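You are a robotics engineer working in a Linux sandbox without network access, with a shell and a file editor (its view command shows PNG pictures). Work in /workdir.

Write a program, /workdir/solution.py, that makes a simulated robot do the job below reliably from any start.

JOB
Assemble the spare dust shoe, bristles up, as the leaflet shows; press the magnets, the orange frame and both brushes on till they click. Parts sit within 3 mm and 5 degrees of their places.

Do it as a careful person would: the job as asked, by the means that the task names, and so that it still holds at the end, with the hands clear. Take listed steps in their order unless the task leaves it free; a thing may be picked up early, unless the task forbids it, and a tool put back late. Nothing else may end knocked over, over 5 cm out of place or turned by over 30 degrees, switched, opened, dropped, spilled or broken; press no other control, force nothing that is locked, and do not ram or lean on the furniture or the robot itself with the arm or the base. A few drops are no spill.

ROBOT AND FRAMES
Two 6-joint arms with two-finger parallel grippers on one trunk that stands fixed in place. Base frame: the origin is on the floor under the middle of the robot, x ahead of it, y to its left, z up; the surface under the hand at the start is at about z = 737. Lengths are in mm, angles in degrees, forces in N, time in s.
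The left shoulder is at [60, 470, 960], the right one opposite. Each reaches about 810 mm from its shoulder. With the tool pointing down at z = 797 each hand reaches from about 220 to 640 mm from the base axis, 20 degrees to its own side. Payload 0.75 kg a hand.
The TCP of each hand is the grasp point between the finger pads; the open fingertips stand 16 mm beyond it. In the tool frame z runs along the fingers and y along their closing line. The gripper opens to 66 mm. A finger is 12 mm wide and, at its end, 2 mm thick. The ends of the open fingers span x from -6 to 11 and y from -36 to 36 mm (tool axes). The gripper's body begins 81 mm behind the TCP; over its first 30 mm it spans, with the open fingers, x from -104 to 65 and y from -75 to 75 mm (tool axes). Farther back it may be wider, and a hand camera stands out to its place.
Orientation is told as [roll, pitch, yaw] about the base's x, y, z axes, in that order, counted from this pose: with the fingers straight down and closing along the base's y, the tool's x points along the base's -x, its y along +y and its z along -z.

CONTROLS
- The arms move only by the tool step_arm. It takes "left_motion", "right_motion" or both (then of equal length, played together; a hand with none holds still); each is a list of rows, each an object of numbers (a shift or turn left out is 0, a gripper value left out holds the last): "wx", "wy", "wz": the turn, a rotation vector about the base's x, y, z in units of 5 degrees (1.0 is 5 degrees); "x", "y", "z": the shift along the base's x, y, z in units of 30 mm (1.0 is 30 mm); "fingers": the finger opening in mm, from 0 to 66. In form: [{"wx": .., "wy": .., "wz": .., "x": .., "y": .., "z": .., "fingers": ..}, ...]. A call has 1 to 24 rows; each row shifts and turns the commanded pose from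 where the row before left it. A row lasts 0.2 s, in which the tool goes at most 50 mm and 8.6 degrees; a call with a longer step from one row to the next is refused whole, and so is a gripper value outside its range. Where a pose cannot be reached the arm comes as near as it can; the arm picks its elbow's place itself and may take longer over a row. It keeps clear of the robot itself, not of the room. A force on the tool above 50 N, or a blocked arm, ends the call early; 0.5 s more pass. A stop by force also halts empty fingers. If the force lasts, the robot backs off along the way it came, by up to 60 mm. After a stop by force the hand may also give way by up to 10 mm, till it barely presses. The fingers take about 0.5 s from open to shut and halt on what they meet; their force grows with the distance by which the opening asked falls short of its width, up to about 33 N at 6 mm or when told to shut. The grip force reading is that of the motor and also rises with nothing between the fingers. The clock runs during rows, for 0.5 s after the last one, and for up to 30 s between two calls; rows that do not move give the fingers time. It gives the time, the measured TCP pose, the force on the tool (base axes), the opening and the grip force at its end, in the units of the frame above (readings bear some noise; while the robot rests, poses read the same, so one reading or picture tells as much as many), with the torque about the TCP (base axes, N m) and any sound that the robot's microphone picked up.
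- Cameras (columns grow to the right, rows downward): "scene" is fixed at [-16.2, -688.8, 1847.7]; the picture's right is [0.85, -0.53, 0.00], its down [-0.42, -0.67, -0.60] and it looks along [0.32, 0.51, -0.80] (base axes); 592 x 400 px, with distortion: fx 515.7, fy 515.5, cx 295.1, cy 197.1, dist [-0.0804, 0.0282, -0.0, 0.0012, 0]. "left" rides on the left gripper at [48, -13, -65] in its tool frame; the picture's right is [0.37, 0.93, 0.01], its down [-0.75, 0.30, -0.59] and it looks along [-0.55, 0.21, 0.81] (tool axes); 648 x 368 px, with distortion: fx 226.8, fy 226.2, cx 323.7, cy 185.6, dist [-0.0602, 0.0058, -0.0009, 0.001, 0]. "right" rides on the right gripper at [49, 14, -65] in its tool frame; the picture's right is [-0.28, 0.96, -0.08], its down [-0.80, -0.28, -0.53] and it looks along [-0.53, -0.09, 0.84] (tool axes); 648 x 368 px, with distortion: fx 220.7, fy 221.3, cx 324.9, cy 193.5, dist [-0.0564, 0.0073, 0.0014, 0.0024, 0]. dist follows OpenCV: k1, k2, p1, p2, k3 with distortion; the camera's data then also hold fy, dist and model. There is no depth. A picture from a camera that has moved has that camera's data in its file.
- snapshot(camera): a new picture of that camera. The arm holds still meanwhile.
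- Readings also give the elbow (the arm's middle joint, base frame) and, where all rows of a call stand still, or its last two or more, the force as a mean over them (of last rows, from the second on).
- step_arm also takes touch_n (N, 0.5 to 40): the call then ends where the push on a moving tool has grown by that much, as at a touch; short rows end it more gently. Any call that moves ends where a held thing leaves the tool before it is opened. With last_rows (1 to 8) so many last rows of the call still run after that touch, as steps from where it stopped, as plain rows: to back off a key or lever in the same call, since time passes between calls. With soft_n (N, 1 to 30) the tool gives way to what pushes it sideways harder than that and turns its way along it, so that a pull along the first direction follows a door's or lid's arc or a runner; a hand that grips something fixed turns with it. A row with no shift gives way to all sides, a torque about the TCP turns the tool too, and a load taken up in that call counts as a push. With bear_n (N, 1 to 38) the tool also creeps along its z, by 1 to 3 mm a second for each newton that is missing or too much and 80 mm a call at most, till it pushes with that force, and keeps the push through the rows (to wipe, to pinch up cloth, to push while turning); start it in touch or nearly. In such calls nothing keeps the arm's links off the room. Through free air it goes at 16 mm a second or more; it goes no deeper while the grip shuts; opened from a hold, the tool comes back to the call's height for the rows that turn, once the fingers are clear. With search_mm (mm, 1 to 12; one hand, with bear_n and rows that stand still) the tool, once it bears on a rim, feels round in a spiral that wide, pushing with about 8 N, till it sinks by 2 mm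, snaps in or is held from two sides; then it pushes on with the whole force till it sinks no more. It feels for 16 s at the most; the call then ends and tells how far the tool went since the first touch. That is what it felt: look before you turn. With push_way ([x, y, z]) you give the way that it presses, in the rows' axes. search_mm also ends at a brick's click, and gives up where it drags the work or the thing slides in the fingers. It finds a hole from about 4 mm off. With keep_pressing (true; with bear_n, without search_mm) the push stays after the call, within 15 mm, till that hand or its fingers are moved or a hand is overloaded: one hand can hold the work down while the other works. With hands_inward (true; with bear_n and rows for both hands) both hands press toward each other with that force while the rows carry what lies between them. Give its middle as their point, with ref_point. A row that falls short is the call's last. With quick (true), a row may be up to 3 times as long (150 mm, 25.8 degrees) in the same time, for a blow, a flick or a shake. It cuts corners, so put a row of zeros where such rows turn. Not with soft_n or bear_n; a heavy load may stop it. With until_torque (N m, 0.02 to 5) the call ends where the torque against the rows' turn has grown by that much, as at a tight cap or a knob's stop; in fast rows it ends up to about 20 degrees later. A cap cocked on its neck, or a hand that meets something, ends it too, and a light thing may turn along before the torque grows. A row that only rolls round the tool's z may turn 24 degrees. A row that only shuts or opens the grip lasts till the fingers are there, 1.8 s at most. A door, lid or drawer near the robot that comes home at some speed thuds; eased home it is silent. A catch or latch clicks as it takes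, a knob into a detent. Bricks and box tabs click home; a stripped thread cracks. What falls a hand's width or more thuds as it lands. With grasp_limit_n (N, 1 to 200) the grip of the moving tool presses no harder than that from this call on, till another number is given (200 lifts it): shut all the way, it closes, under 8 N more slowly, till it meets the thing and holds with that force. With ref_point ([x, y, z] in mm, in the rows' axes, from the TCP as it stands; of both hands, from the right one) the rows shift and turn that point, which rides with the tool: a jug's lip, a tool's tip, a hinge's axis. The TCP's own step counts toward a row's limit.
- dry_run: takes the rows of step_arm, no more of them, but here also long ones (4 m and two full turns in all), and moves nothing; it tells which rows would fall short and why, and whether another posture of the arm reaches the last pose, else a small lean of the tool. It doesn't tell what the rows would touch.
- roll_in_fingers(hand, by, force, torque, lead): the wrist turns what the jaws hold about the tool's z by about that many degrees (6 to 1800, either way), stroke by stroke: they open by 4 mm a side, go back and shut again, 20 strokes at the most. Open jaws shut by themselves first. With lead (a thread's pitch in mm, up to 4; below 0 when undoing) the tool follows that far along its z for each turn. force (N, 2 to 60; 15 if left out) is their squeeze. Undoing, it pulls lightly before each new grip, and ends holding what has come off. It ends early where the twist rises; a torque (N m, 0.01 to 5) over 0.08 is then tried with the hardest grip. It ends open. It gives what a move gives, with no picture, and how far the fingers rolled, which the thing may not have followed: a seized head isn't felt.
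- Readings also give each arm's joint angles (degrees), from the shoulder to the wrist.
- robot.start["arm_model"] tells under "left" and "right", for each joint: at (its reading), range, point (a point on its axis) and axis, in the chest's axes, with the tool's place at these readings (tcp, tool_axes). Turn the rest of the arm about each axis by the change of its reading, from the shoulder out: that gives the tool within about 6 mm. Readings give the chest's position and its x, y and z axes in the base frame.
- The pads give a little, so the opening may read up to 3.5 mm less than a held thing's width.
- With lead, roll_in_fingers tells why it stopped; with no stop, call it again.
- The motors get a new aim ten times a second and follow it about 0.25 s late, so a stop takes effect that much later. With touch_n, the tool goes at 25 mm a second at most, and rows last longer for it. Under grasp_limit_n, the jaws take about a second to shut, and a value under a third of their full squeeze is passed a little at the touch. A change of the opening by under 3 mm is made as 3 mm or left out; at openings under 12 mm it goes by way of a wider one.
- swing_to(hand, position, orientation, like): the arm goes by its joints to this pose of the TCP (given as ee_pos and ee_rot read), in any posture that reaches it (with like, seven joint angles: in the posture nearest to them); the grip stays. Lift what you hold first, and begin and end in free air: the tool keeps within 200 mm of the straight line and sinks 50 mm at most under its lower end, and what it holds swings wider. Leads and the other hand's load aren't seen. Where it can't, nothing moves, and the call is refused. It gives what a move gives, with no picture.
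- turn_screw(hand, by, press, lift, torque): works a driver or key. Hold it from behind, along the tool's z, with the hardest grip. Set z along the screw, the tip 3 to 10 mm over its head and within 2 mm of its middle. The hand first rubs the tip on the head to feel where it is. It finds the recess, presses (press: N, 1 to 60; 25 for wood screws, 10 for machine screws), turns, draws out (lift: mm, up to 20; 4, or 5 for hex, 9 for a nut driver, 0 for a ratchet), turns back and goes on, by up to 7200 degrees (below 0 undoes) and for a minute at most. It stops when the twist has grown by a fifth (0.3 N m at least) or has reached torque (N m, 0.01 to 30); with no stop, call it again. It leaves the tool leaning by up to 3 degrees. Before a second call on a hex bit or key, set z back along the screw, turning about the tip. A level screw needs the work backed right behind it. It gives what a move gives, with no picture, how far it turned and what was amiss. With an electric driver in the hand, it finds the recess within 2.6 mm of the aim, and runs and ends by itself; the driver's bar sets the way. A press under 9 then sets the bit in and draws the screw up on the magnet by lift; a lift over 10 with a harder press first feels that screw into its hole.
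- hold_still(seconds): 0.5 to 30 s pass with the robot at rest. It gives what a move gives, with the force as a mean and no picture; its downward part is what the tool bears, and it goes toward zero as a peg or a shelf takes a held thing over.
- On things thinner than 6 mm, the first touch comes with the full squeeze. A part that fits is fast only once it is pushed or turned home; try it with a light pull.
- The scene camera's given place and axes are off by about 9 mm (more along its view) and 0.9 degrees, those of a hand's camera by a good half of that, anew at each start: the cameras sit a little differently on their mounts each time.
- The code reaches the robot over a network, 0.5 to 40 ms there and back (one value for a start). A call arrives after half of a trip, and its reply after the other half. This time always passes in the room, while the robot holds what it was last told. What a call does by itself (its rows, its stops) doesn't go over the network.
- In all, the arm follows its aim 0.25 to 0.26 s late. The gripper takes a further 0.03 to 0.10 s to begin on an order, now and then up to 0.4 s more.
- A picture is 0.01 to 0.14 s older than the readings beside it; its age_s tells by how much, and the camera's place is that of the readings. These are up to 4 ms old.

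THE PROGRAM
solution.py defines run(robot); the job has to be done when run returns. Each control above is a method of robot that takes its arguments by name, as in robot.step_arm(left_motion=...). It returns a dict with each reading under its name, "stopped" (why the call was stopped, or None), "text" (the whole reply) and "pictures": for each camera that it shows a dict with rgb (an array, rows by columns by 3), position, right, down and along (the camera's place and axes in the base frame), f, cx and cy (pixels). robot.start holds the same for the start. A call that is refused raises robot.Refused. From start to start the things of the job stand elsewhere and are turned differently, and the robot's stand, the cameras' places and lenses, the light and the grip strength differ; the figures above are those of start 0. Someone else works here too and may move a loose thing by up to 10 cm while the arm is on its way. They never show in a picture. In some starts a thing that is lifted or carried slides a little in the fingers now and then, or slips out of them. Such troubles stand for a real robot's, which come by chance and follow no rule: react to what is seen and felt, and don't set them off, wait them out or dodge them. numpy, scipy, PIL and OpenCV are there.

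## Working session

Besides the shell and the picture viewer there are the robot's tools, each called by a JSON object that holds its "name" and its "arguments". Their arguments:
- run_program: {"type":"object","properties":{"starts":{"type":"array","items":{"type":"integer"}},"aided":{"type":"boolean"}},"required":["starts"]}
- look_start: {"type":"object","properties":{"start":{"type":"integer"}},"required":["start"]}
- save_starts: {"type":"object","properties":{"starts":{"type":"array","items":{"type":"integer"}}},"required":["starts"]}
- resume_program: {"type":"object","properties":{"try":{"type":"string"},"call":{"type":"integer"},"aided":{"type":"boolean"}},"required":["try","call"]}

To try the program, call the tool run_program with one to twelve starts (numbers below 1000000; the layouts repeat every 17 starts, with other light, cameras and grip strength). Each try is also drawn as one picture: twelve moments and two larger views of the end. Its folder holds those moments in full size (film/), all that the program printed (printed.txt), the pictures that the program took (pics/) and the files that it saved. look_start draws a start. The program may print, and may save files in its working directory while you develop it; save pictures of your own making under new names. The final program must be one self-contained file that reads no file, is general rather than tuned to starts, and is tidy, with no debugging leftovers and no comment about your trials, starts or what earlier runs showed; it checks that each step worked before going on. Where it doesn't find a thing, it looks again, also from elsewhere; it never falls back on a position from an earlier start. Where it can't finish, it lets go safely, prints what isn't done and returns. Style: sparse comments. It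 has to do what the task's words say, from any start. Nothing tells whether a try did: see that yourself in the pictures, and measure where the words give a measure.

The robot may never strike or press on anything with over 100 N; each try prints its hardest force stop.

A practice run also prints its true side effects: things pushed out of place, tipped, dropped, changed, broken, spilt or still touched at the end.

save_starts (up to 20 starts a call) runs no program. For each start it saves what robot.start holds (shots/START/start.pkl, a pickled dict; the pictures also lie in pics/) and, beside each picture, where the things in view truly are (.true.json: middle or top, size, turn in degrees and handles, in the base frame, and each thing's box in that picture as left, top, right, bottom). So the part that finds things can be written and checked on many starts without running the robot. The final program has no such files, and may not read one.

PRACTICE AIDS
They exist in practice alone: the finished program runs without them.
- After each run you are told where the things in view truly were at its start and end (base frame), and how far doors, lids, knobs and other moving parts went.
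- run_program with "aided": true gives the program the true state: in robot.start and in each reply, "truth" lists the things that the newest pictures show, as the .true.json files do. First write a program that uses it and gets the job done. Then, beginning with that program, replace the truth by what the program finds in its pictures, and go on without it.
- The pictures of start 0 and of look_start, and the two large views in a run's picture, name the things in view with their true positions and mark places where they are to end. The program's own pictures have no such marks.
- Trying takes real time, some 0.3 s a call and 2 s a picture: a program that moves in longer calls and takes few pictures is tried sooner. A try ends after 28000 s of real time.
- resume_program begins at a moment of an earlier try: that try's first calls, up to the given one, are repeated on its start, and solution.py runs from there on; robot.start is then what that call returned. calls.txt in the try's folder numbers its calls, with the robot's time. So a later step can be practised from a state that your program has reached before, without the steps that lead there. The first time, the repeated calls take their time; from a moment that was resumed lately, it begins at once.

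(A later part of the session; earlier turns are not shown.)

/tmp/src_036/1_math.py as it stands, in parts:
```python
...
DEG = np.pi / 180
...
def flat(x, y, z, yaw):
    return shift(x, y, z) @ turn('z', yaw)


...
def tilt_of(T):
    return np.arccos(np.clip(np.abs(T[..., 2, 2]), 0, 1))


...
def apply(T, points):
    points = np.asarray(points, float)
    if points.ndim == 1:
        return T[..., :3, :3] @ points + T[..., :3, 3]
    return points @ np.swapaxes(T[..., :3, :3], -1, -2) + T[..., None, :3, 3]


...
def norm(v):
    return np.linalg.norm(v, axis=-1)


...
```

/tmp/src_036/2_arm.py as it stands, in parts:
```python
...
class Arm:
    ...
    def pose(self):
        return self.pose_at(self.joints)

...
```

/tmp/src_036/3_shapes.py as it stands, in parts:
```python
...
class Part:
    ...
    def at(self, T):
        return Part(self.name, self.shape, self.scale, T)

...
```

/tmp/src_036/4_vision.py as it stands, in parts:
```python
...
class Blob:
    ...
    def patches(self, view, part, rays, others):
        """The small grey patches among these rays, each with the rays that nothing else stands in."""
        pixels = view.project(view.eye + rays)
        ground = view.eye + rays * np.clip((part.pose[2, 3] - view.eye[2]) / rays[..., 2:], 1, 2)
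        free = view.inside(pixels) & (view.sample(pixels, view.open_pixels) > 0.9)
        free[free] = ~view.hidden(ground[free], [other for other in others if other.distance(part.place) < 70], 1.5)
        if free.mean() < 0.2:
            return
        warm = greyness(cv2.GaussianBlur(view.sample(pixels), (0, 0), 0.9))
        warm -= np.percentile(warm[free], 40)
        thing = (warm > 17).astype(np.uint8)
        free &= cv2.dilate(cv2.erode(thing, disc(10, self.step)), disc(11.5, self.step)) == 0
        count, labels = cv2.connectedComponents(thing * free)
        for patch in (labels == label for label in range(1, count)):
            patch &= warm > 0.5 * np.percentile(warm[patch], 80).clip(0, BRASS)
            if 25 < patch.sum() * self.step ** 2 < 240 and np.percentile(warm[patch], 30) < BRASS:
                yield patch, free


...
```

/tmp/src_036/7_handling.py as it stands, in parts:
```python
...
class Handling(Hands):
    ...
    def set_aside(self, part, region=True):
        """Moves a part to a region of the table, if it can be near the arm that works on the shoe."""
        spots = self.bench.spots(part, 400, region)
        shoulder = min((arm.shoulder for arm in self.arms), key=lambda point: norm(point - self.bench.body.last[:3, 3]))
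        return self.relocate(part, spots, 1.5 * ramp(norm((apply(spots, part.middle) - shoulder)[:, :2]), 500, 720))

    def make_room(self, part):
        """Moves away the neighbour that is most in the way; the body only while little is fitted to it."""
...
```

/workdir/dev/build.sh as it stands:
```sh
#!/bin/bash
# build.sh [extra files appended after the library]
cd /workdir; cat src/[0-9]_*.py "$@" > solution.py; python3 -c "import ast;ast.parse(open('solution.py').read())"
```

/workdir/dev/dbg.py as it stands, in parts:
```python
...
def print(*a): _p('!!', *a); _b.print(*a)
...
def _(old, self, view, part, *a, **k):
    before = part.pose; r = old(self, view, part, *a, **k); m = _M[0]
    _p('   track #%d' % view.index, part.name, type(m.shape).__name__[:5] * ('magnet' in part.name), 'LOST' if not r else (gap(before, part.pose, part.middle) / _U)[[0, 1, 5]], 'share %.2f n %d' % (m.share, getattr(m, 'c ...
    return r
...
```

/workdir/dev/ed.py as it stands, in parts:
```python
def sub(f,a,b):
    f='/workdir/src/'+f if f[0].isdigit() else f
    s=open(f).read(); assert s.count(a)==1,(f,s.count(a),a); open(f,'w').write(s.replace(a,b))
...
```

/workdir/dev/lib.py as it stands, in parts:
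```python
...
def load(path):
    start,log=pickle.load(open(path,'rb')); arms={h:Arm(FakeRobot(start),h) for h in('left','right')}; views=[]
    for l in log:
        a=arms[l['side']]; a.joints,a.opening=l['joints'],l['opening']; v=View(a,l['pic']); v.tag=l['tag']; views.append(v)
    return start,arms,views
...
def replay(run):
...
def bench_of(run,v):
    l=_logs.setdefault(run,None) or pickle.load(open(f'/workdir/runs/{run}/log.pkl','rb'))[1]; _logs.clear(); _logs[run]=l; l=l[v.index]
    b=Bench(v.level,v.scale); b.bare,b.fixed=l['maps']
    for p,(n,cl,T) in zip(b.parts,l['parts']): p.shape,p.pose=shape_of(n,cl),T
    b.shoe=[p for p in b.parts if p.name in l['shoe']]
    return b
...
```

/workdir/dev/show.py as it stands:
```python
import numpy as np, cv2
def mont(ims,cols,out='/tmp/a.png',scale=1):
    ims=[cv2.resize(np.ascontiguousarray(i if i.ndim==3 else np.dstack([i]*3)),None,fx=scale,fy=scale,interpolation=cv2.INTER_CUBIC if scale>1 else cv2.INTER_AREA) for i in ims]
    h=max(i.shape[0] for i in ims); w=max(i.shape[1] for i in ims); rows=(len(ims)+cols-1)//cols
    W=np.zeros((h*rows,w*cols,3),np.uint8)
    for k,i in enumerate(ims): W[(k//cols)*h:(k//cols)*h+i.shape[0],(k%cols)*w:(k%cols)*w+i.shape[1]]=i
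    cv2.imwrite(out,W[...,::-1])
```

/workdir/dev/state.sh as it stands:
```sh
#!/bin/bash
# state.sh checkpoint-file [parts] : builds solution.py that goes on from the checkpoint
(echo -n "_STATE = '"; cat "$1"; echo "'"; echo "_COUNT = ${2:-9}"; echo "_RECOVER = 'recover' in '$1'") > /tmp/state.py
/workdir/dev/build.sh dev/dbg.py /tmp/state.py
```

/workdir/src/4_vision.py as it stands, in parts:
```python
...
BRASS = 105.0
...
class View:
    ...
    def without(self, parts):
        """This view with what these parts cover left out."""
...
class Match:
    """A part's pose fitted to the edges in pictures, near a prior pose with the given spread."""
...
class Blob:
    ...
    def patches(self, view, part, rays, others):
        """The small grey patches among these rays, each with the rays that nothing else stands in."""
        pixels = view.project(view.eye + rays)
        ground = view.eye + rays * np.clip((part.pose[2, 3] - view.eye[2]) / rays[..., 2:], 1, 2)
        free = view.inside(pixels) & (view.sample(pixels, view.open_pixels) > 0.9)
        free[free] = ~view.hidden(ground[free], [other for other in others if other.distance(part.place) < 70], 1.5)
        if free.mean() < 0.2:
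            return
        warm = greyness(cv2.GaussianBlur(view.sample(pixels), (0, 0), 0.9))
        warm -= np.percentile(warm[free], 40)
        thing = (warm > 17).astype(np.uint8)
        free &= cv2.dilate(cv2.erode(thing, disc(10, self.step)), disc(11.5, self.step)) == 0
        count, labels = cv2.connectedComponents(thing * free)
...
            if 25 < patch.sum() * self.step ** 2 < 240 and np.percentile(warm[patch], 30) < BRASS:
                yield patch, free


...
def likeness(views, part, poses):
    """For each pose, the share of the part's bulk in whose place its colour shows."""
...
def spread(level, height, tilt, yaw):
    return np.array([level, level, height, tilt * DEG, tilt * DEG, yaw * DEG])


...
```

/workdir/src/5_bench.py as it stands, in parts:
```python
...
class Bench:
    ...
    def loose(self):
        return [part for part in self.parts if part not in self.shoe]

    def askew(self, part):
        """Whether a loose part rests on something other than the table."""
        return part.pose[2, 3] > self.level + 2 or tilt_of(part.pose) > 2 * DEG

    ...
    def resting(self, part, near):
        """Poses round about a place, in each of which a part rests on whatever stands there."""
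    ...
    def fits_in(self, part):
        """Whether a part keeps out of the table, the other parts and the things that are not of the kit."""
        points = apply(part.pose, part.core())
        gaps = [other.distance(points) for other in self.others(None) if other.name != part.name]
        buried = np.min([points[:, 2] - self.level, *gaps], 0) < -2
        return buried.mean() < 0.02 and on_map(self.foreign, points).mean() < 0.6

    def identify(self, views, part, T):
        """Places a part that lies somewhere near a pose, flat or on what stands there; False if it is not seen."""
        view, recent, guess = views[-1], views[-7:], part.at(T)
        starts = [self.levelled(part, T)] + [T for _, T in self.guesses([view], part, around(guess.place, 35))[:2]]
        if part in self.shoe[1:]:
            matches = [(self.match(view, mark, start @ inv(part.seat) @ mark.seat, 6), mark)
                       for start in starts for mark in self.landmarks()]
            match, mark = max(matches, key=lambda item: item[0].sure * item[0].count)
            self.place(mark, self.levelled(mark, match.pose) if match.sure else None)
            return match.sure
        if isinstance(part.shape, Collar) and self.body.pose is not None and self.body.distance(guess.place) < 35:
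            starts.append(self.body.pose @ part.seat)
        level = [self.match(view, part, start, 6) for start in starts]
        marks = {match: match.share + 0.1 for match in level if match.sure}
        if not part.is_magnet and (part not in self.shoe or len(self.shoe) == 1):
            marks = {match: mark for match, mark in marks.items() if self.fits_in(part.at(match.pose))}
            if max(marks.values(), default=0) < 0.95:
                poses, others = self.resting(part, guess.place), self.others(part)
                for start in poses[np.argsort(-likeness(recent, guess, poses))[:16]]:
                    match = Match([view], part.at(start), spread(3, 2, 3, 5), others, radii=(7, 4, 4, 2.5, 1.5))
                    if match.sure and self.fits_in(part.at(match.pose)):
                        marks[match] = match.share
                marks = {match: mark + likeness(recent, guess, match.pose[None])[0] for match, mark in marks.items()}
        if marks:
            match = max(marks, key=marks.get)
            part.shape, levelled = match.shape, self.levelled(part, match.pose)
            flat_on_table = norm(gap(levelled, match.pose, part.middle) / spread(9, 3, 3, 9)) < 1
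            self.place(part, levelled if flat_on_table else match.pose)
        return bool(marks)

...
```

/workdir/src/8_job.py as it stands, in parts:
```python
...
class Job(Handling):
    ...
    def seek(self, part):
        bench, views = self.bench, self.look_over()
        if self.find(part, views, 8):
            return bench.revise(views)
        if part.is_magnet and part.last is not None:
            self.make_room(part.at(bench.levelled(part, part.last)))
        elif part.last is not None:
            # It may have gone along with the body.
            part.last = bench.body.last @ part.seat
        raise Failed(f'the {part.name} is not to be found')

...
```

```bash
cd /workdir/dev && cat ed.py && python3 - <<'E'
from ed import *
sub('4_vision.py' if False else [f for f in __import__('glob').glob('/workdir/src/4_*')][0], """        for patch in (labels == label for label in range(1, count)):
            patch &= warm > 0.5 * np.percentile(warm[patch], 80).clip(0, BRASS)
""", """        # A magnet may mirror a brass thing in one half and show a pale highlight in the other.
        for label, limit in itertools.product(range(1, count), (60, BRASS)):
            patch = (labels == label) & (warm > 0.5 * min(np.percentile(warm[labels == label], 80), limit))
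""")
E
grep -n "pale highlight" -A5 ../src/4_vision.py
```

```text
def sub(f,a,b):
    f='/workdir/src/'+f if f[0].isdigit() else f
    s=open(f).read(); assert s.count(a)==1,(f,s.count(a),a); open(f,'w').write(s.replace(a,b))
def span(f,a,z,b):
    "replaces from a up to (not including) z"
    f='/workdir/src/'+f if f[0].isdigit() else f
    s=open(f).read(); assert s.count(a)==1,(f,s.count(a),a); i=s.index(a); j=s.index(z,i+1) if z else len(s); open(f,'w').write(s[:i]+b+s[j:])
266:        # A magnet may mirror a brass thing in one half and show a pale highlight in the other.
267-        for label, limit in itertools.product(range(1, count), (60, BRASS)):
268-            patch = (labels == label) & (warm > 0.5 * min(np.percentile(warm[labels == label], 80), limit))
269-            if 25 < patch.sum() * self.step ** 2 < 240 and np.percentile(warm[patch], 30) < BRASS:
270-                yield patch, free
271-
```

```bash
cd /workdir && grep -n -E "^(PICK|PUT|CONFIRM|SEARCH|!!|CHECK)|TEXT|LOST|SURPR" runs/039_start81/out.txt | head -75; grep -n -E "^(PICK|PUT|CONFIRM|SEARCH|!!|CHECK)|TEXT|LOST|SURPR" runs/039_start82/out.txt | sed -n '/frame/,$p' | sed -n '/CHECKPOINT frame/,$p' | head -70
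```

```text
2:CONFIRM #14 body [533.  25.] True Body [533.1  25.4 762.1] dz 0.0 tilt 0.0
3:CONFIRM #15 frame [356.  73.] True Frame [355.9  72.6 750.3] dz 0.0 tilt 0.0
4:CONFIRM #16 wide brush [501. 204.] True Brush [500.9 203.9 750.3] dz 0.0 tilt 0.0
5:CONFIRM #17 narrow brush [ 468. -167.] True Brush [ 468.4 -166.8  750.3] dz 0.0 tilt 0.0
6:CONFIRM #18 collar [358. 215.] True Collar [357.3 215.3 757.2] dz 0.0 tilt 0.0
7:CONFIRM #19 grille [ 516. -248.] True Grille [ 516.2 -248.1  752.2] dz 0.0 tilt 0.0
8:CONFIRM #20 first magnet [ 578. -115.] True LyingMagnet [ 578.9 -115.2  752.2] dz 0.0 tilt 0.0
9:CONFIRM #21 second magnet [435. -87.] True LyingMagnet [435.7 -88.4 752.2] dz 0.0 tilt 0.0
10:CHECKPOINT first magnet 81 level 746.4 scale 0.982
11:PICK body left at [533.  25.] grip [ 11. -38.   6.] lean 12 call 81
17:PUT body [441. 330.] -170
18:   TEXT t=211 stopped in row 8 (left hand): the held thing left the tool; the commanded pose is now the measured one
19:!! Trying again: the left hand lost its hold.
20:CHECKPOINT recover 97 
21:CONFIRM #31 wide brush [501. 204.] False Brush
22:CONFIRM #32 body [525. 165.] False Body
23:CONFIRM #33 first magnet [ 579. -115.] True LyingMagnet [ 579.1 -115.6  752.2] dz 0.0 tilt 0.0
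24:CONFIRM #34 second magnet [436. -88.] True LyingMagnet [435.7 -88.1 752.2] dz 0.0 tilt 0.0
25:CONFIRM #41 body [525. 165.] False Body
26:SEARCH [549. 195. 746.]
27:SEARCH [600. 195. 746.]
28:SEARCH [525. 240. 746.]
29:SEARCH [564. 147. 746.]
30:SEARCH [513. 159. 746.]
31:SEARCH [471. 228. 746.]
32:SEARCH [549.  99. 746.]
33:SEARCH [498. 111. 746.]
34:!! Trying again: the body is not to be found.
35:CHECKPOINT recover 183 
36:CONFIRM #56 body [525. 165.] False Body
37:CONFIRM #57 wide brush [501. 204.] True Brush [501.2 207.7 750.3] dz 0.0 tilt 0.0
38:CONFIRM #58 first magnet [ 579. -116.] True LyingMagnet [ 579.2 -115.4  752.2] dz 0.0 tilt 0.0
39:CONFIRM #59 second magnet [436. -88.] True LyingMagnet [435.  -87.2 752.2] dz 0.0 tilt 0.0
40:CONFIRM #66 body [525. 165.] True Body [531.3 148.5 787.4] dz 37.2 tilt 17.0
41:PICK body left at [531. 149.] grip [ 10. -38.   5.] lean 0 call 240
47:!! Trying again: the body slipped out.
48:CHECKPOINT recover 255 
49:CONFIRM #76 body [529. 146.] True Body [530.7 148.9 787.3] dz 37.1 tilt 17.0
50:CONFIRM #77 first magnet [ 579. -115.] True LyingMagnet [ 579.2 -115.5  752.2] dz 0.0 tilt 0.0
51:CONFIRM #78 second magnet [435. -87.] True LyingMagnet [435.8 -88.3 752.2] dz 0.0 tilt 0.0
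52:PICK body left at [531. 149.] grip [ 10. -38.   5.] lean 0 call 286
58:PUT body [468. 321.] -133
60:PICK first magnet right at [ 579. -116.] grip [ 1. -0.  4.] lean 27 call 306
62:   track #84 first magnet Lying LOST share 0.00 n 0 
64:!! Trying again: the first magnet is not where it was.
65:CHECKPOINT recover 316 
66:CONFIRM #91 body [468. 321.] True Body [470.6 320.4 762.1] dz 0.0 tilt 0.0
67:CONFIRM #92 second magnet [436. -88.] True LyingMagnet [435.  -87.1 752.2] dz 0.0 tilt 0.0
68:CONFIRM #93 first magnet [ 579. -115.] False LyingMagnet
69:CONFIRM #94 first magnet [527. -72.] True LyingMagnet [525.2 -72.9 752.2] dz 0.0 tilt 0.0
70:PICK first magnet right at [525. -73.] grip [ 1. -0.  3.] lean 18 call 351
75:PUT first magnet [390. -54.] 71
76:!! TEST DROP ('first', 'put', 0, 0.6997414933706936)
77:   TEXT t=706 the held thing left the tool
78:!! Trying again: the right hand lost its hold.
79:CHECKPOINT recover 365 
80:CONFIRM #103 second magnet [435. -87.] True LyingMagnet [435.2 -87.  752.2] dz 0.0 tilt 0.0
81:CONFIRM #104 first magnet [339. -30.] True Magnet [342.2 -25.6 761.1] dz 0.0 tilt 0.0
82:PICK first magnet left at [342. -26.] grip [0. 0. 7.] lean 0 call 392
92:   TEXT t=794 heard: snap
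94:CHECKPOINT second magnet 420 
95:PICK second magnet left at [435. -87.] grip [1. 0. 4.] lean 34 call 420
100:PUT second magnet [378. 486.] 113
101:PICK second magnet left at [378. 486.] grip [0. 0. 7.] lean 0 call 440
111:   TEXT t=866 heard: snap
113:CHECKPOINT collar 464 
114:PICK collar left at [357. 215.] grip [ 0.  0. 13.] lean 0 call 464
134:CHECKPOINT grille 501 
135:PICK grille right at [ 516. -248.] grip [ 0.  0. 10.] lean 0 call 501
140:PUT grille [381. -18.] 177
141:PICK grille left at [381. -18.] grip [ 0.  0. 10.] lean 0 call 522
158:CHECKPOINT frame 562 
159:PICK frame left at [356.  73.] grip [ 46. -32.   1.] lean 0 call 562
180:   TEXT t=1088 heard: snap
183:CHECKPOINT wide brush 604 
140:CHECKPOINT frame 401 
141:PICK frame left at [329. 100.] grip [46. 32.  1.] lean 0 call 401
150:!! TEST DROP ('frame', 'insert', 1, 0.8605381712192942)
151:   TEXT t=741 the held thing left the tool
152:!! Trying again: the left hand lost its hold.
153:CHECKPOINT recover 420 
154:CONFIRM #88 body [427. 237.] False Body
155:CONFIRM #89 frame [428. 237.] True Frame [424.1 240.4 771.8] dz 26.0 tilt 0.6
156:CONFIRM #96 body [427. 237.] False Body
157:SEARCH [447. 204. 742.]
158:SEARCH [420. 249. 742.]
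159:SEARCH [387. 288. 742.]
160:SEARCH [495. 243. 742.]
161:SEARCH [483. 402. 742.]
162:SEARCH [489. 174. 742.]
163:SEARCH [528. 465. 742.]
164:SEARCH [447. 144. 742.]
165:!! Trying again: the body is not to be found.
166:CHECKPOINT recover 504 
167:CONFIRM #111 body [427. 237.] False Body
168:CONFIRM #118 body [427. 237.] False Body
169:SEARCH [447. 204. 742.]
170:SEARCH [420. 249. 742.]
171:SEARCH [456. 294. 742.]
172:SEARCH [387. 288. 742.]
173:SEARCH [495. 405. 742.]
174:SEARCH [498. 219. 742.]
175:SEARCH [474. 159. 742.]
176:SEARCH [528. 465. 742.]
177:!! Trying again: the body is not to be found.
178:CHECKPOINT recover 583 
179:CONFIRM #133 body [427. 237.] False Body
180:CONFIRM #140 body [427. 237.] False Body
181:SEARCH [447. 198. 742.]
182:SEARCH [423. 243. 742.]
183:SEARCH [390. 282. 742.]
184:SEARCH [453. 291. 742.]
185:SEARCH [483. 402. 742.]
186:SEARCH [492. 174. 742.]
187:SEARCH [447. 147. 742.]
188:SEARCH [525. 465. 742.]
189:!! Trying again: the body is not to be found.
190:CHECKPOINT recover 666 
191:CONFIRM #155 body [427. 237.] False Body
192:CONFIRM #162 body [427. 237.] True Body [426.4 236.3 758. ] dz 0.0 tilt 0.0
193:PICK frame left at [424. 240.] grip [46. 32.  1.] lean 0 call 715
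199:PUT frame [381. 111.] 125
201:PICK frame left at [381. 111.] grip [46. 32.  1.] lean 0 call 735
217:   track #173 frame  LOST share 0.47 n 101 
222:   TEXT t=1408 heard: snap
225:CHECKPOINT wide brush 780 
226:PICK wide brush left at [486. 429.] grip [-40.  23.   1.] lean 0 call 780
227:   track #174 wide brush  LOST share 0.43 n 41 
228:   track #175 wide brush  LOST share 0.33 n 31 
254:   TEXT t=1498 heard: snap
256:CHECKPOINT narrow brush 839 
257:PICK narrow brush right at [ 490. -158.] grip [114.  27.   1.] lean 0 call 839
263:PUT narrow brush [378.  18.] -165
265:PICK narrow brush left at [378.  18.] grip [114. -27.   1.] lean 0 call 859
286:   TEXT t=1600 heard: snap
289:!! The dust shoe is assembled.
```

```bash
cd /workdir && grep -n -E "^(PICK|PUT|CONFIRM|!!|CHECK)|TEXT|LOST|SURPR|width" runs/039_start79/out.txt | sed -n '/CHECKPOINT grille/,$p' | head -50; cat dev/see.py; cat dev/ident.py
```

```text
134:CHECKPOINT grille 386 
135:PICK grille right at [ 375. -185.] grip [ 0.  0. 10.] lean 0 call 386
139:   width 11.7 closed 11.2 lifted 11.2
140:PUT grille [387. -51.] 117
141:PICK grille left at [387. -51.] grip [-1. -0. 11.] lean 12 call 406
145:   width 11.7 closed 11.2 lifted 11.2
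146:PUT grille [492. 144.] 146
147:PICK grille left at [492. 144.] grip [ 0.  0. 10.] lean 0 call 425
151:   width 11.7 closed 11.2 lifted 11.2
153:!! TEST DROP ('grille', 'insert', 0, 0.7912647043363168)
154:   TEXT t=766 the held thing left the tool
155:!! Trying again: the left hand lost its hold.
156:CHECKPOINT recover 438 
157:CONFIRM #91 wide brush [420. 405.] True Brush [423.8 404.4 733.7] dz 0.0 tilt 0.0
158:CONFIRM #92 grille [452. 217.] False Grille
159:CONFIRM #93 grille [467. 199.] False Grille
160:CONFIRM #94 grille [673. 521.] False Grille
161:CONFIRM #101 grille [452. 217.] False Grille
162:CONFIRM #102 grille [674. 515.] False Grille
163:CONFIRM #103 grille [466. 200.] False Grille
172:!! Trying again: the grille is not to be found.
173:CHECKPOINT recover 532 
174:CONFIRM #118 grille [430. 244.] False Grille
175:PICK grille left at [430. 244.] grip [ 0.  0. 10.] lean 0 call 555
176:   track #119 grille  LOST share 0.00 n 0 
177:   track #120 grille  LOST share 0.00 n 0 
179:   width 11.7 closed 11.2 lifted 23.9
180:!! Trying again: the fingers missed the grille.
181:CHECKPOINT recover 570 
182:CONFIRM #127 grille [430. 244.] False Grille
183:CONFIRM #128 grille [674. 516.] False Grille
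184:CONFIRM #135 grille [430. 244.] False Grille
185:CONFIRM #136 grille [467. 199.] False Grille
186:CONFIRM #137 grille [673. 517.] False Grille
195:!! Trying again: the grille is not to be found.
196:CHECKPOINT recover 653 
197:CONFIRM #152 grille [430. 244.] False Grille
198:PICK grille left at [430. 244.] grip [ 0.  0. 10.] lean 0 call 675
199:   track #153 grille  LOST share 0.00 n 0 
200:   track #154 grille  LOST share 0.00 n 0 
202:   width 11.7 closed 11.2 lifted 23.9
203:!! Trying again: the fingers missed the grille.
204:CHECKPOINT recover 688 
205:CONFIRM #161 grille [430. 244.] False Grille
206:CONFIRM #162 grille [673. 518.] False Grille
207:CONFIRM #163 grille [468. 199.] False Grille
208:CONFIRM #164 grille [414. 532.] False Grille
209:CONFIRM #171 grille [430. 244.] False Grille
210:CONFIRM #172 grille [468. 199.] False Grille
211:CONFIRM #173 grille [673. 518.] False Grille
# see.py run cols scale crop  [run/]idx[:part] ...
from lib import *
run=sys.argv[1]; R={}; cols,sc,crop=int(sys.argv[2]),float(sys.argv[3]),int(sys.argv[4]); ims=[]
for a in sys.argv[5:]:
    if '/' in a: r,a=a.split('/'); run=r if '_' in r else run[:9]+r
    if run not in R: R={run:replay(run)}
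    i,*n=a.split(':'); v=R[run][int(i)]; ps=[p for k in n for m,p in v.parts.items() if m.startswith(k.lstrip('-').replace('_',' '))]
    class N:
        middle=np.zeros(3)
        def outline(s,e): return (np.zeros((0,3)),)*3
    if n and n[0][0]=='-': ps=[Part('x',N(),1,shift(*ps[0].place))] if ps else []
    if n and n[0][0]=='@': ps=[Part('x',N(),1,shift(*map(float,n[0][1:].split(',')),v.level+6))]
    im=np.ascontiguousarray(overlay(v,ps,list(v.parts.values()),sc,crop if ps else None)[::-1,::-1]); cv2.putText(im,run[9:]+'/'+i,(4,16),0,.55,(255,255,0),2); ims.append(im)
mont(ims,cols)
# re-runs identify at each CONFIRM after a recovery
import sys,re,time; from lib import *
from multiprocessing import Pool
def one(run):
    out=[]; L=open(f'/workdir/runs/{run}/out.txt').read().split('\n'); vs=None; rec=False
    for l in L:
        rec|='CHECKPOINT recover' in l
        m=re.match(r'CONFIRM #(\d+) ([a-z ]+) \[(.*?)\] (\w+)(.*)',l)
        if not m or not rec or 'magnet' in m[2]: continue
        if vs is None: vs=replay(run); log=pickle.load(open(f'/workdir/runs/{run}/log.pkl','rb'))[1]
        i=int(m[1]); b=bench_of(run,vs[i]); part=[p for p in b.parts if p.name==m[2]][0]; xy=np.array(m[3].split(),float)
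        last=[T for x in log[:i] for n,c,T in x['parts'] if n==m[2] and T is not None][-1]
        T=flat(*xy,b.level,yaw_of(last))@shift(-part.middle[0],0,0); t=time.process_time()
        r=b.identify(vs[i-6:i+1],part,T); tr=next((x for x in log[i]['truth'] if m[2] in x['name']),None)
        out.append('%s #%d %s was %s %s now %s true %s %.1fs'%(run[1:].replace('start',''),i,m[2][:6],m[4],m[5].split('dz')[-1] if m[4]=='True' else '',r and '%s yaw %.0f dz %.0f tilt %.0f'%(part.place[:2].round(),yaw_of(part.pose)/DEG,part.pose[2,3]-b.level,tilt_of(part.pose)/DEG),tr and (tr['centre'][:2],tr['yaw'],tr['tilt']),time.process_time()-t))
    return out
runs=[r.split('/')[-1] for a in sys.argv[1:] for r in sorted(glob.glob(f'/workdir/runs/{a}*'))]
with Pool(2) as p: print('\n'.join(sum(p.map(one,runs),[])))
```

```bash
cd /workdir/dev && python3 see.py 039_start79 3 2 150 92:@472,191 93:@472,191 103:@472,191 136:@472,191 163:@472,191 172:@472,191; python3 - <<'E'
import pickle
log=pickle.load(open('/workdir/runs/039_start79/log.pkl','rb'))[1]
print([t for t in log[93]['truth'] if 'grille' in t['name'] or 'body' in t['name']])
E
```

```text
[{'name': 'dust shoe body', 'centre': [475.0, 266.0, 740.0], 'size': [179.0, 102.0, 16.0], 'yaw': -147.0, 'tilt': 0, 'foot_top_z': [732.0, 748.0]}, {'name': 'hose grille', 'centre': [472.0, 191.0, 750.0], 'size': [42.0, 42.0, 21.0], 'yaw': -115.0, 'tilt': 26, 'foot_top_z': [728.0, 773.0]}]
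```

View /tmp/a.png

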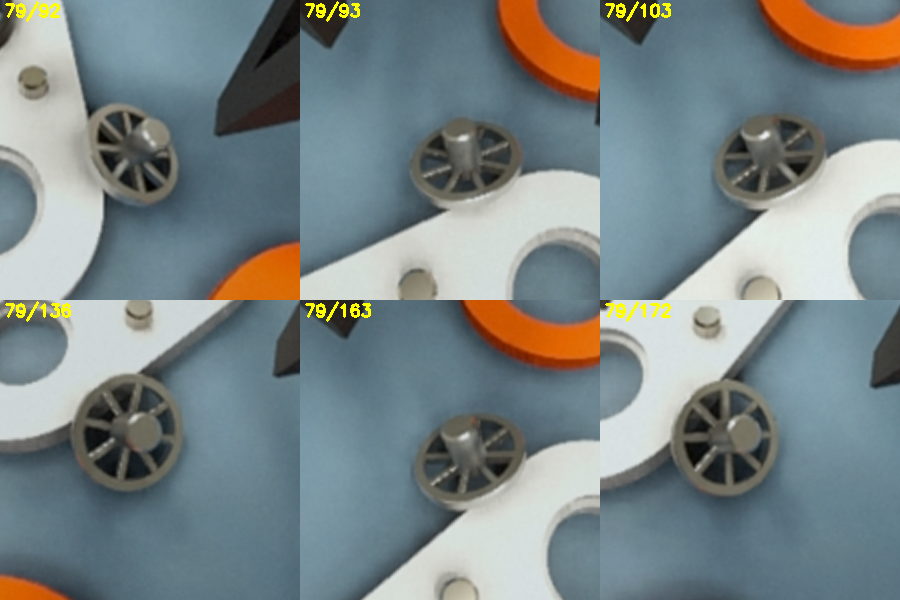

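```bash
cd /workdir/dev && cat > /tmp/g.py <<'E'
from lib import *
run='039_start79'; vs=replay(run)
for i,xy in ((92,(452,217)),(93,(467,199)),(136,(467,199))):
    b=bench_of(run,vs[i]); part=b.inserts[1]; part.pose=None; T=flat(*xy,b.level,0); guess=part.at(T); view=vs[i]; recent=vs[i-6:i+1]
    for p in b.parts: p.last=p.pose
    poses,others=b.resting(part,guess.place),b.others(part); L=likeness(recent,guess,poses)
    print(i,'level',b.level)
    near=np.argsort(norm(apply(poses,np.array([0,0,10.5]))[:,:2]-[472,191]))[:3]
    for k in [*np.argsort(-L)[:8],*near]:
        start=poses[k]; m=Match([view], part.at(start), spread(3, 2, 3, 5), others, radii=(7, 4, 4, 2.5, 1.5))
        print('  L %.2f'%L[k],start[:3,3].round(),'%.0f'%(tilt_of(start)/DEG),'->',m.pose[:3,3].round(),'%.0f'%(tilt_of(m.pose)/DEG),'share %.2f n %d'%(m.share,m.count),b.fits_in(part.at(m.pose)))
E
python3 - < /tmp/g.py
```

```text
92 level 729.7807924752199
  L 1.00 [464. 253. 751.] 17 -> [461. 251. 750.] 16 share 0.12 n 5 True
  L 1.00 [464. 249. 751.] 17 -> [461. 249. 751.] 17 share 0.12 n 5 True
  L 1.00 [460. 257. 751.] 11 -> [460. 257. 751.] 11 share 0.00 n 0 True
  L 0.99 [468. 249. 752.] 17 -> [462. 251. 751.] 17 share 0.10 n 4 True
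  L 0.99 [464. 245. 751.] 23 -> [462. 250. 751.] 23 share 0.12 n 5 True
  L 0.99 [460. 253. 750.] 17 -> [462. 250. 750.] 17 share 0.12 n 5 True
  L 0.99 [468. 253. 751.] 17 -> [469. 255. 752.] 17 share 0.13 n 5 True
  L 0.99 [468. 245. 752.] 23 -> [464. 238. 752.] 23 share 0.15 n 6 True
  L 0.77 [468. 193. 738.] 23 -> [465. 199. 739.] 26 share 0.94 n 34 True
  L 0.75 [472. 189. 730.] 0 -> [470. 191. 728.] 3 share 0.26 n 10 True
  L 0.83 [468. 197. 740.] 29 -> [467. 198. 738.] 32 share 0.61 n 22 True
93 level 729.7807924752199
  L 0.98 [467. 239. 753.] 17 -> [466. 240. 753.] 19 share 0.00 n 0 True
  L 0.97 [463. 235. 751.] 17 -> [464. 235. 751.] 18 share 0.00 n 0 True
  L 0.97 [463. 239. 751.] 17 -> [466. 240. 750.] 19 share 0.00 n 0 True
  L 0.97 [459. 223. 745.] 0 -> [457. 222. 745.] 1 share 0.10 n 4 True
  L 0.96 [459. 231. 750.] 17 -> [460. 231. 748.] 19 share 0.00 n 0 True
  L 0.96 [463. 231. 751.] 17 -> [463. 229. 750.] 18 share 0.12 n 5 True
  L 0.96 [467. 235. 752.] 17 -> [470. 234. 752.] 17 share 0.15 n 6 True
  L 0.96 [459. 227. 745.] 0 -> [459. 226. 745.] 0 share 0.00 n 0 True
  L 0.71 [471. 191. 730.] 0 -> [466. 194. 729.] 2 share 0.22 n 7 True
  L 0.73 [471. 195. 738.] 23 -> [465. 200. 739.] 29 share 0.86 n 31 True
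  L 0.69 [467. 191. 738.] 23 -> [467. 190. 738.] 23 share 0.15 n 6 True
136 level 729.7807924752199
  L 1.00 [467. 239. 752.] 17 -> [467. 243. 751.] 22 share 0.00 n 0 True
  L 0.99 [467. 235. 751.] 17 -> [469. 228. 749.] 15 share 0.20 n 8 True
  L 0.99 [471. 239. 752.] 17 -> [471. 239. 752.] 17 share 0.00 n 0 True
  L 0.99 [463. 239. 750.] 17 -> [464. 238. 750.] 17 share 0.00 n 0 True
  L 0.99 [463. 235. 751.] 11 -> [462. 236. 751.] 11 share 0.00 n 0 True
  L 0.98 [463. 231. 751.] 11 -> [467. 228. 751.] 11 share 0.07 n 3 True
  L 0.98 [467. 231. 751.] 17 -> [467. 229. 750.] 16 share 0.12 n 5 True
  L 0.98 [459. 231. 750.] 11 -> [462. 232. 751.] 11 share 0.00 n 0 True
  L 0.62 [467. 191. 738.] 23 -> [465. 199. 738.] 26 share 0.72 n 29 True
  L 0.74 [467. 195. 739.] 23 -> [465. 199. 738.] 27 share 0.85 n 34 True
  L 0.63 [475. 191. 730.] 0 -> [475. 190. 729.] 2 share 0.00 n 0 True
```

```bash
cd /workdir/dev && python3 - <<'E'
from ed import *
sub('5_bench.py', """                poses, others = self.resting(part, guess.place), self.others(part)
""", """                poses, others = self.resting(part, guess.place), self.others(part)
                if part.shape.colour == 'metal':
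                    recent = [other.without(others) for other in recent]
""")
sub('8_job.py', """        if part.is_magnet and part.last is not None:
            self.make_room(""", """        cover = next((other for other in bench.loose() if other.pose is not None and bench.askew(other)), None)
        if cover:
            self.set_aside(cover)
        elif part.is_magnet and part.last is not None:
            self.make_room(""")
E
cat > /tmp/g.py <<'E'
from lib import *
import time
run='039_start79'; vs=replay(run)
for i,xy in ((92,(452,217)),(93,(467,199)),(94,(673,521)),(101,(452,217)),(103,(466,200)),(118,(430,244)),(136,(467,199)),(163,(468,199)),(164,(414,532))):
    b=bench_of(run,vs[i]); part=b.inserts[1]; part.pose=None; T=flat(*xy,b.level,0)
    for p in b.parts: p.last=p.pose
    t=time.time(); r=b.identify(vs[i-6:i+1],part,T); print(i,r,r and (part.pose[:3,3].round(),tilt_of(part.pose)/DEG),round(time.time()-t,1))
E
python3 - < /tmp/g.py; ls ../runs/039_start79/cp_* ../runs/039_start82/cp_*| head -30
```

```text
92 True (array([464., 199., 741.]), np.float64(27.14749487607353)) 1.2
93 True (array([465., 200., 740.]), np.float64(28.748580220129906)) 0.6
94 False False 0.4
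101 True (array([465., 199., 739.]), np.float64(28.723509448506697)) 1.2
103 True (array([465., 200., 740.]), np.float64(28.851786975918568)) 0.7
118 True (array([463., 200., 742.]), np.float64(29.332358129597143)) 0.9
136 True (array([464., 199., 741.]), np.float64(32.76687019283381)) 1.1
163 True (array([465., 200., 741.]), np.float64(29.97341845700276)) 1.1
164 False False 0.6
../runs/039_start79/cp_133_recover.z
../runs/039_start79/cp_255_secondmagnet.z
../runs/039_start79/cp_341_collar.z
../runs/039_start79/cp_386_grille.z
../runs/039_start79/cp_438_recover.z
../runs/039_start79/cp_532_recover.z
../runs/039_start79/cp_570_recover.z
../runs/039_start79/cp_653_recover.z
../runs/039_start79/cp_688_recover.z
../runs/039_start79/cp_77_firstmagnet.z
../runs/039_start79/cp_780_recover.z
../runs/039_start79/cp_817_recover.z
../runs/039_start79/cp_905_recover.z
../runs/039_start79/cp_943_recover.z
../runs/039_start82/cp_157_recover.z
../runs/039_start82/cp_247_secondmagnet.z
../runs/039_start82/cp_299_collar.z
../runs/039_start82/cp_340_grille.z
../runs/039_start82/cp_401_frame.z
../runs/039_start82/cp_420_recover.z
../runs/039_start82/cp_504_recover.z
../runs/039_start82/cp_583_recover.z
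../runs/039_start82/cp_666_recover.z
../runs/039_start82/cp_780_widebrush.z
../runs/039_start82/cp_81_firstmagnet.z
../runs/039_start82/cp_839_narrowbrush.z
```

```bash
cd /workdir && cp -r src /tmp/src_040 && dev/state.sh runs/039_start79/cp_438_recover.z 1 && echo ok
```

```text
ok
```

{"name": "resume_program", "arguments": {"try": "039_start79", "call": 438, "aided": true}}

```text
start 79: the program ran to its end; ended at 906 s after 86 calls; force stops 0; side effects: none; picture: runs/040_start79/film.png
truly, at the start (base frame, mm): dust shoe body middle [551.0, 54.0, 740.0], turned -96.0 degrees; spindle collar middle [373.0, 322.0, 743.0], turned 55.0 degrees; hose grille middle [377.0, -188.0, 742.0], turned 95.0 degrees; magnet plug middle [423.0, -51.0, 738.0], turned 163.0 degrees; magnet plug middle [442.0, -115.0, 738.0], turned -118.0 degrees; brush frame middle [398.0, 71.0, 740.0], turned -101.0 degrees; wide brush middle [529.0, 317.0, 754.0], turned 59.0 degrees; narrow brush middle [568.0, -120.0, 754.0], turned 85.0 degrees; crank handle middle [485.0, 468.0, 742.0], turned -101.0 degrees; jog wheel middle [421.0, 528.0, 743.0], turned -55.0 degrees; selector knob middle [574.0, 466.0, 743.0], turned -75.0 degrees; leaflet middle [762.0, 158.0, 865.0], turned -90.0 degrees
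truly, at the end (base frame, mm): dust shoe body middle [475.0, 266.0, 740.0], turned -147.0 degrees; spindle collar middle [508.0, 288.0, 747.0], turned 88.0 degrees; hose grille middle [436.0, 240.0, 752.0], turned -147.0 degrees; magnet plug middle [485.0, 240.0, 749.0], turned -168.0 degrees; magnet plug middle [455.0, 286.0, 749.0], turned 6.0 degrees; brush frame middle [398.0, 71.0, 740.0], turned -101.0 degrees; wide brush middle [432.0, 404.0, 754.0], turned -121.0 degrees; narrow brush middle [568.0, -120.0, 754.0], turned 85.0 degrees; jog wheel middle [421.0, 528.0, 743.0], turned -55.0 degrees; selector knob middle [574.0, 466.0, 743.0], turned -75.0 degrees; front shell middle [548.0, 601.0, 738.0], turned -78.0 degrees; selector knob middle [598.0, 513.0, 743.0], turned -83.0 degrees; controller case middle [465.0, 729.0, 742.0], turned -103.0 degrees
```

```bash
cd /workdir && dev/brief.sh 040 && dev/build.sh dev/dbg.py
```

```text
== /workdir/runs/040_start79

[recover 438] 
[grille 466] grille:L[464,198]/12 put grille:L[492,186]/0 ins.@8 press@8 h0.6 cpu 7 MB 315
```

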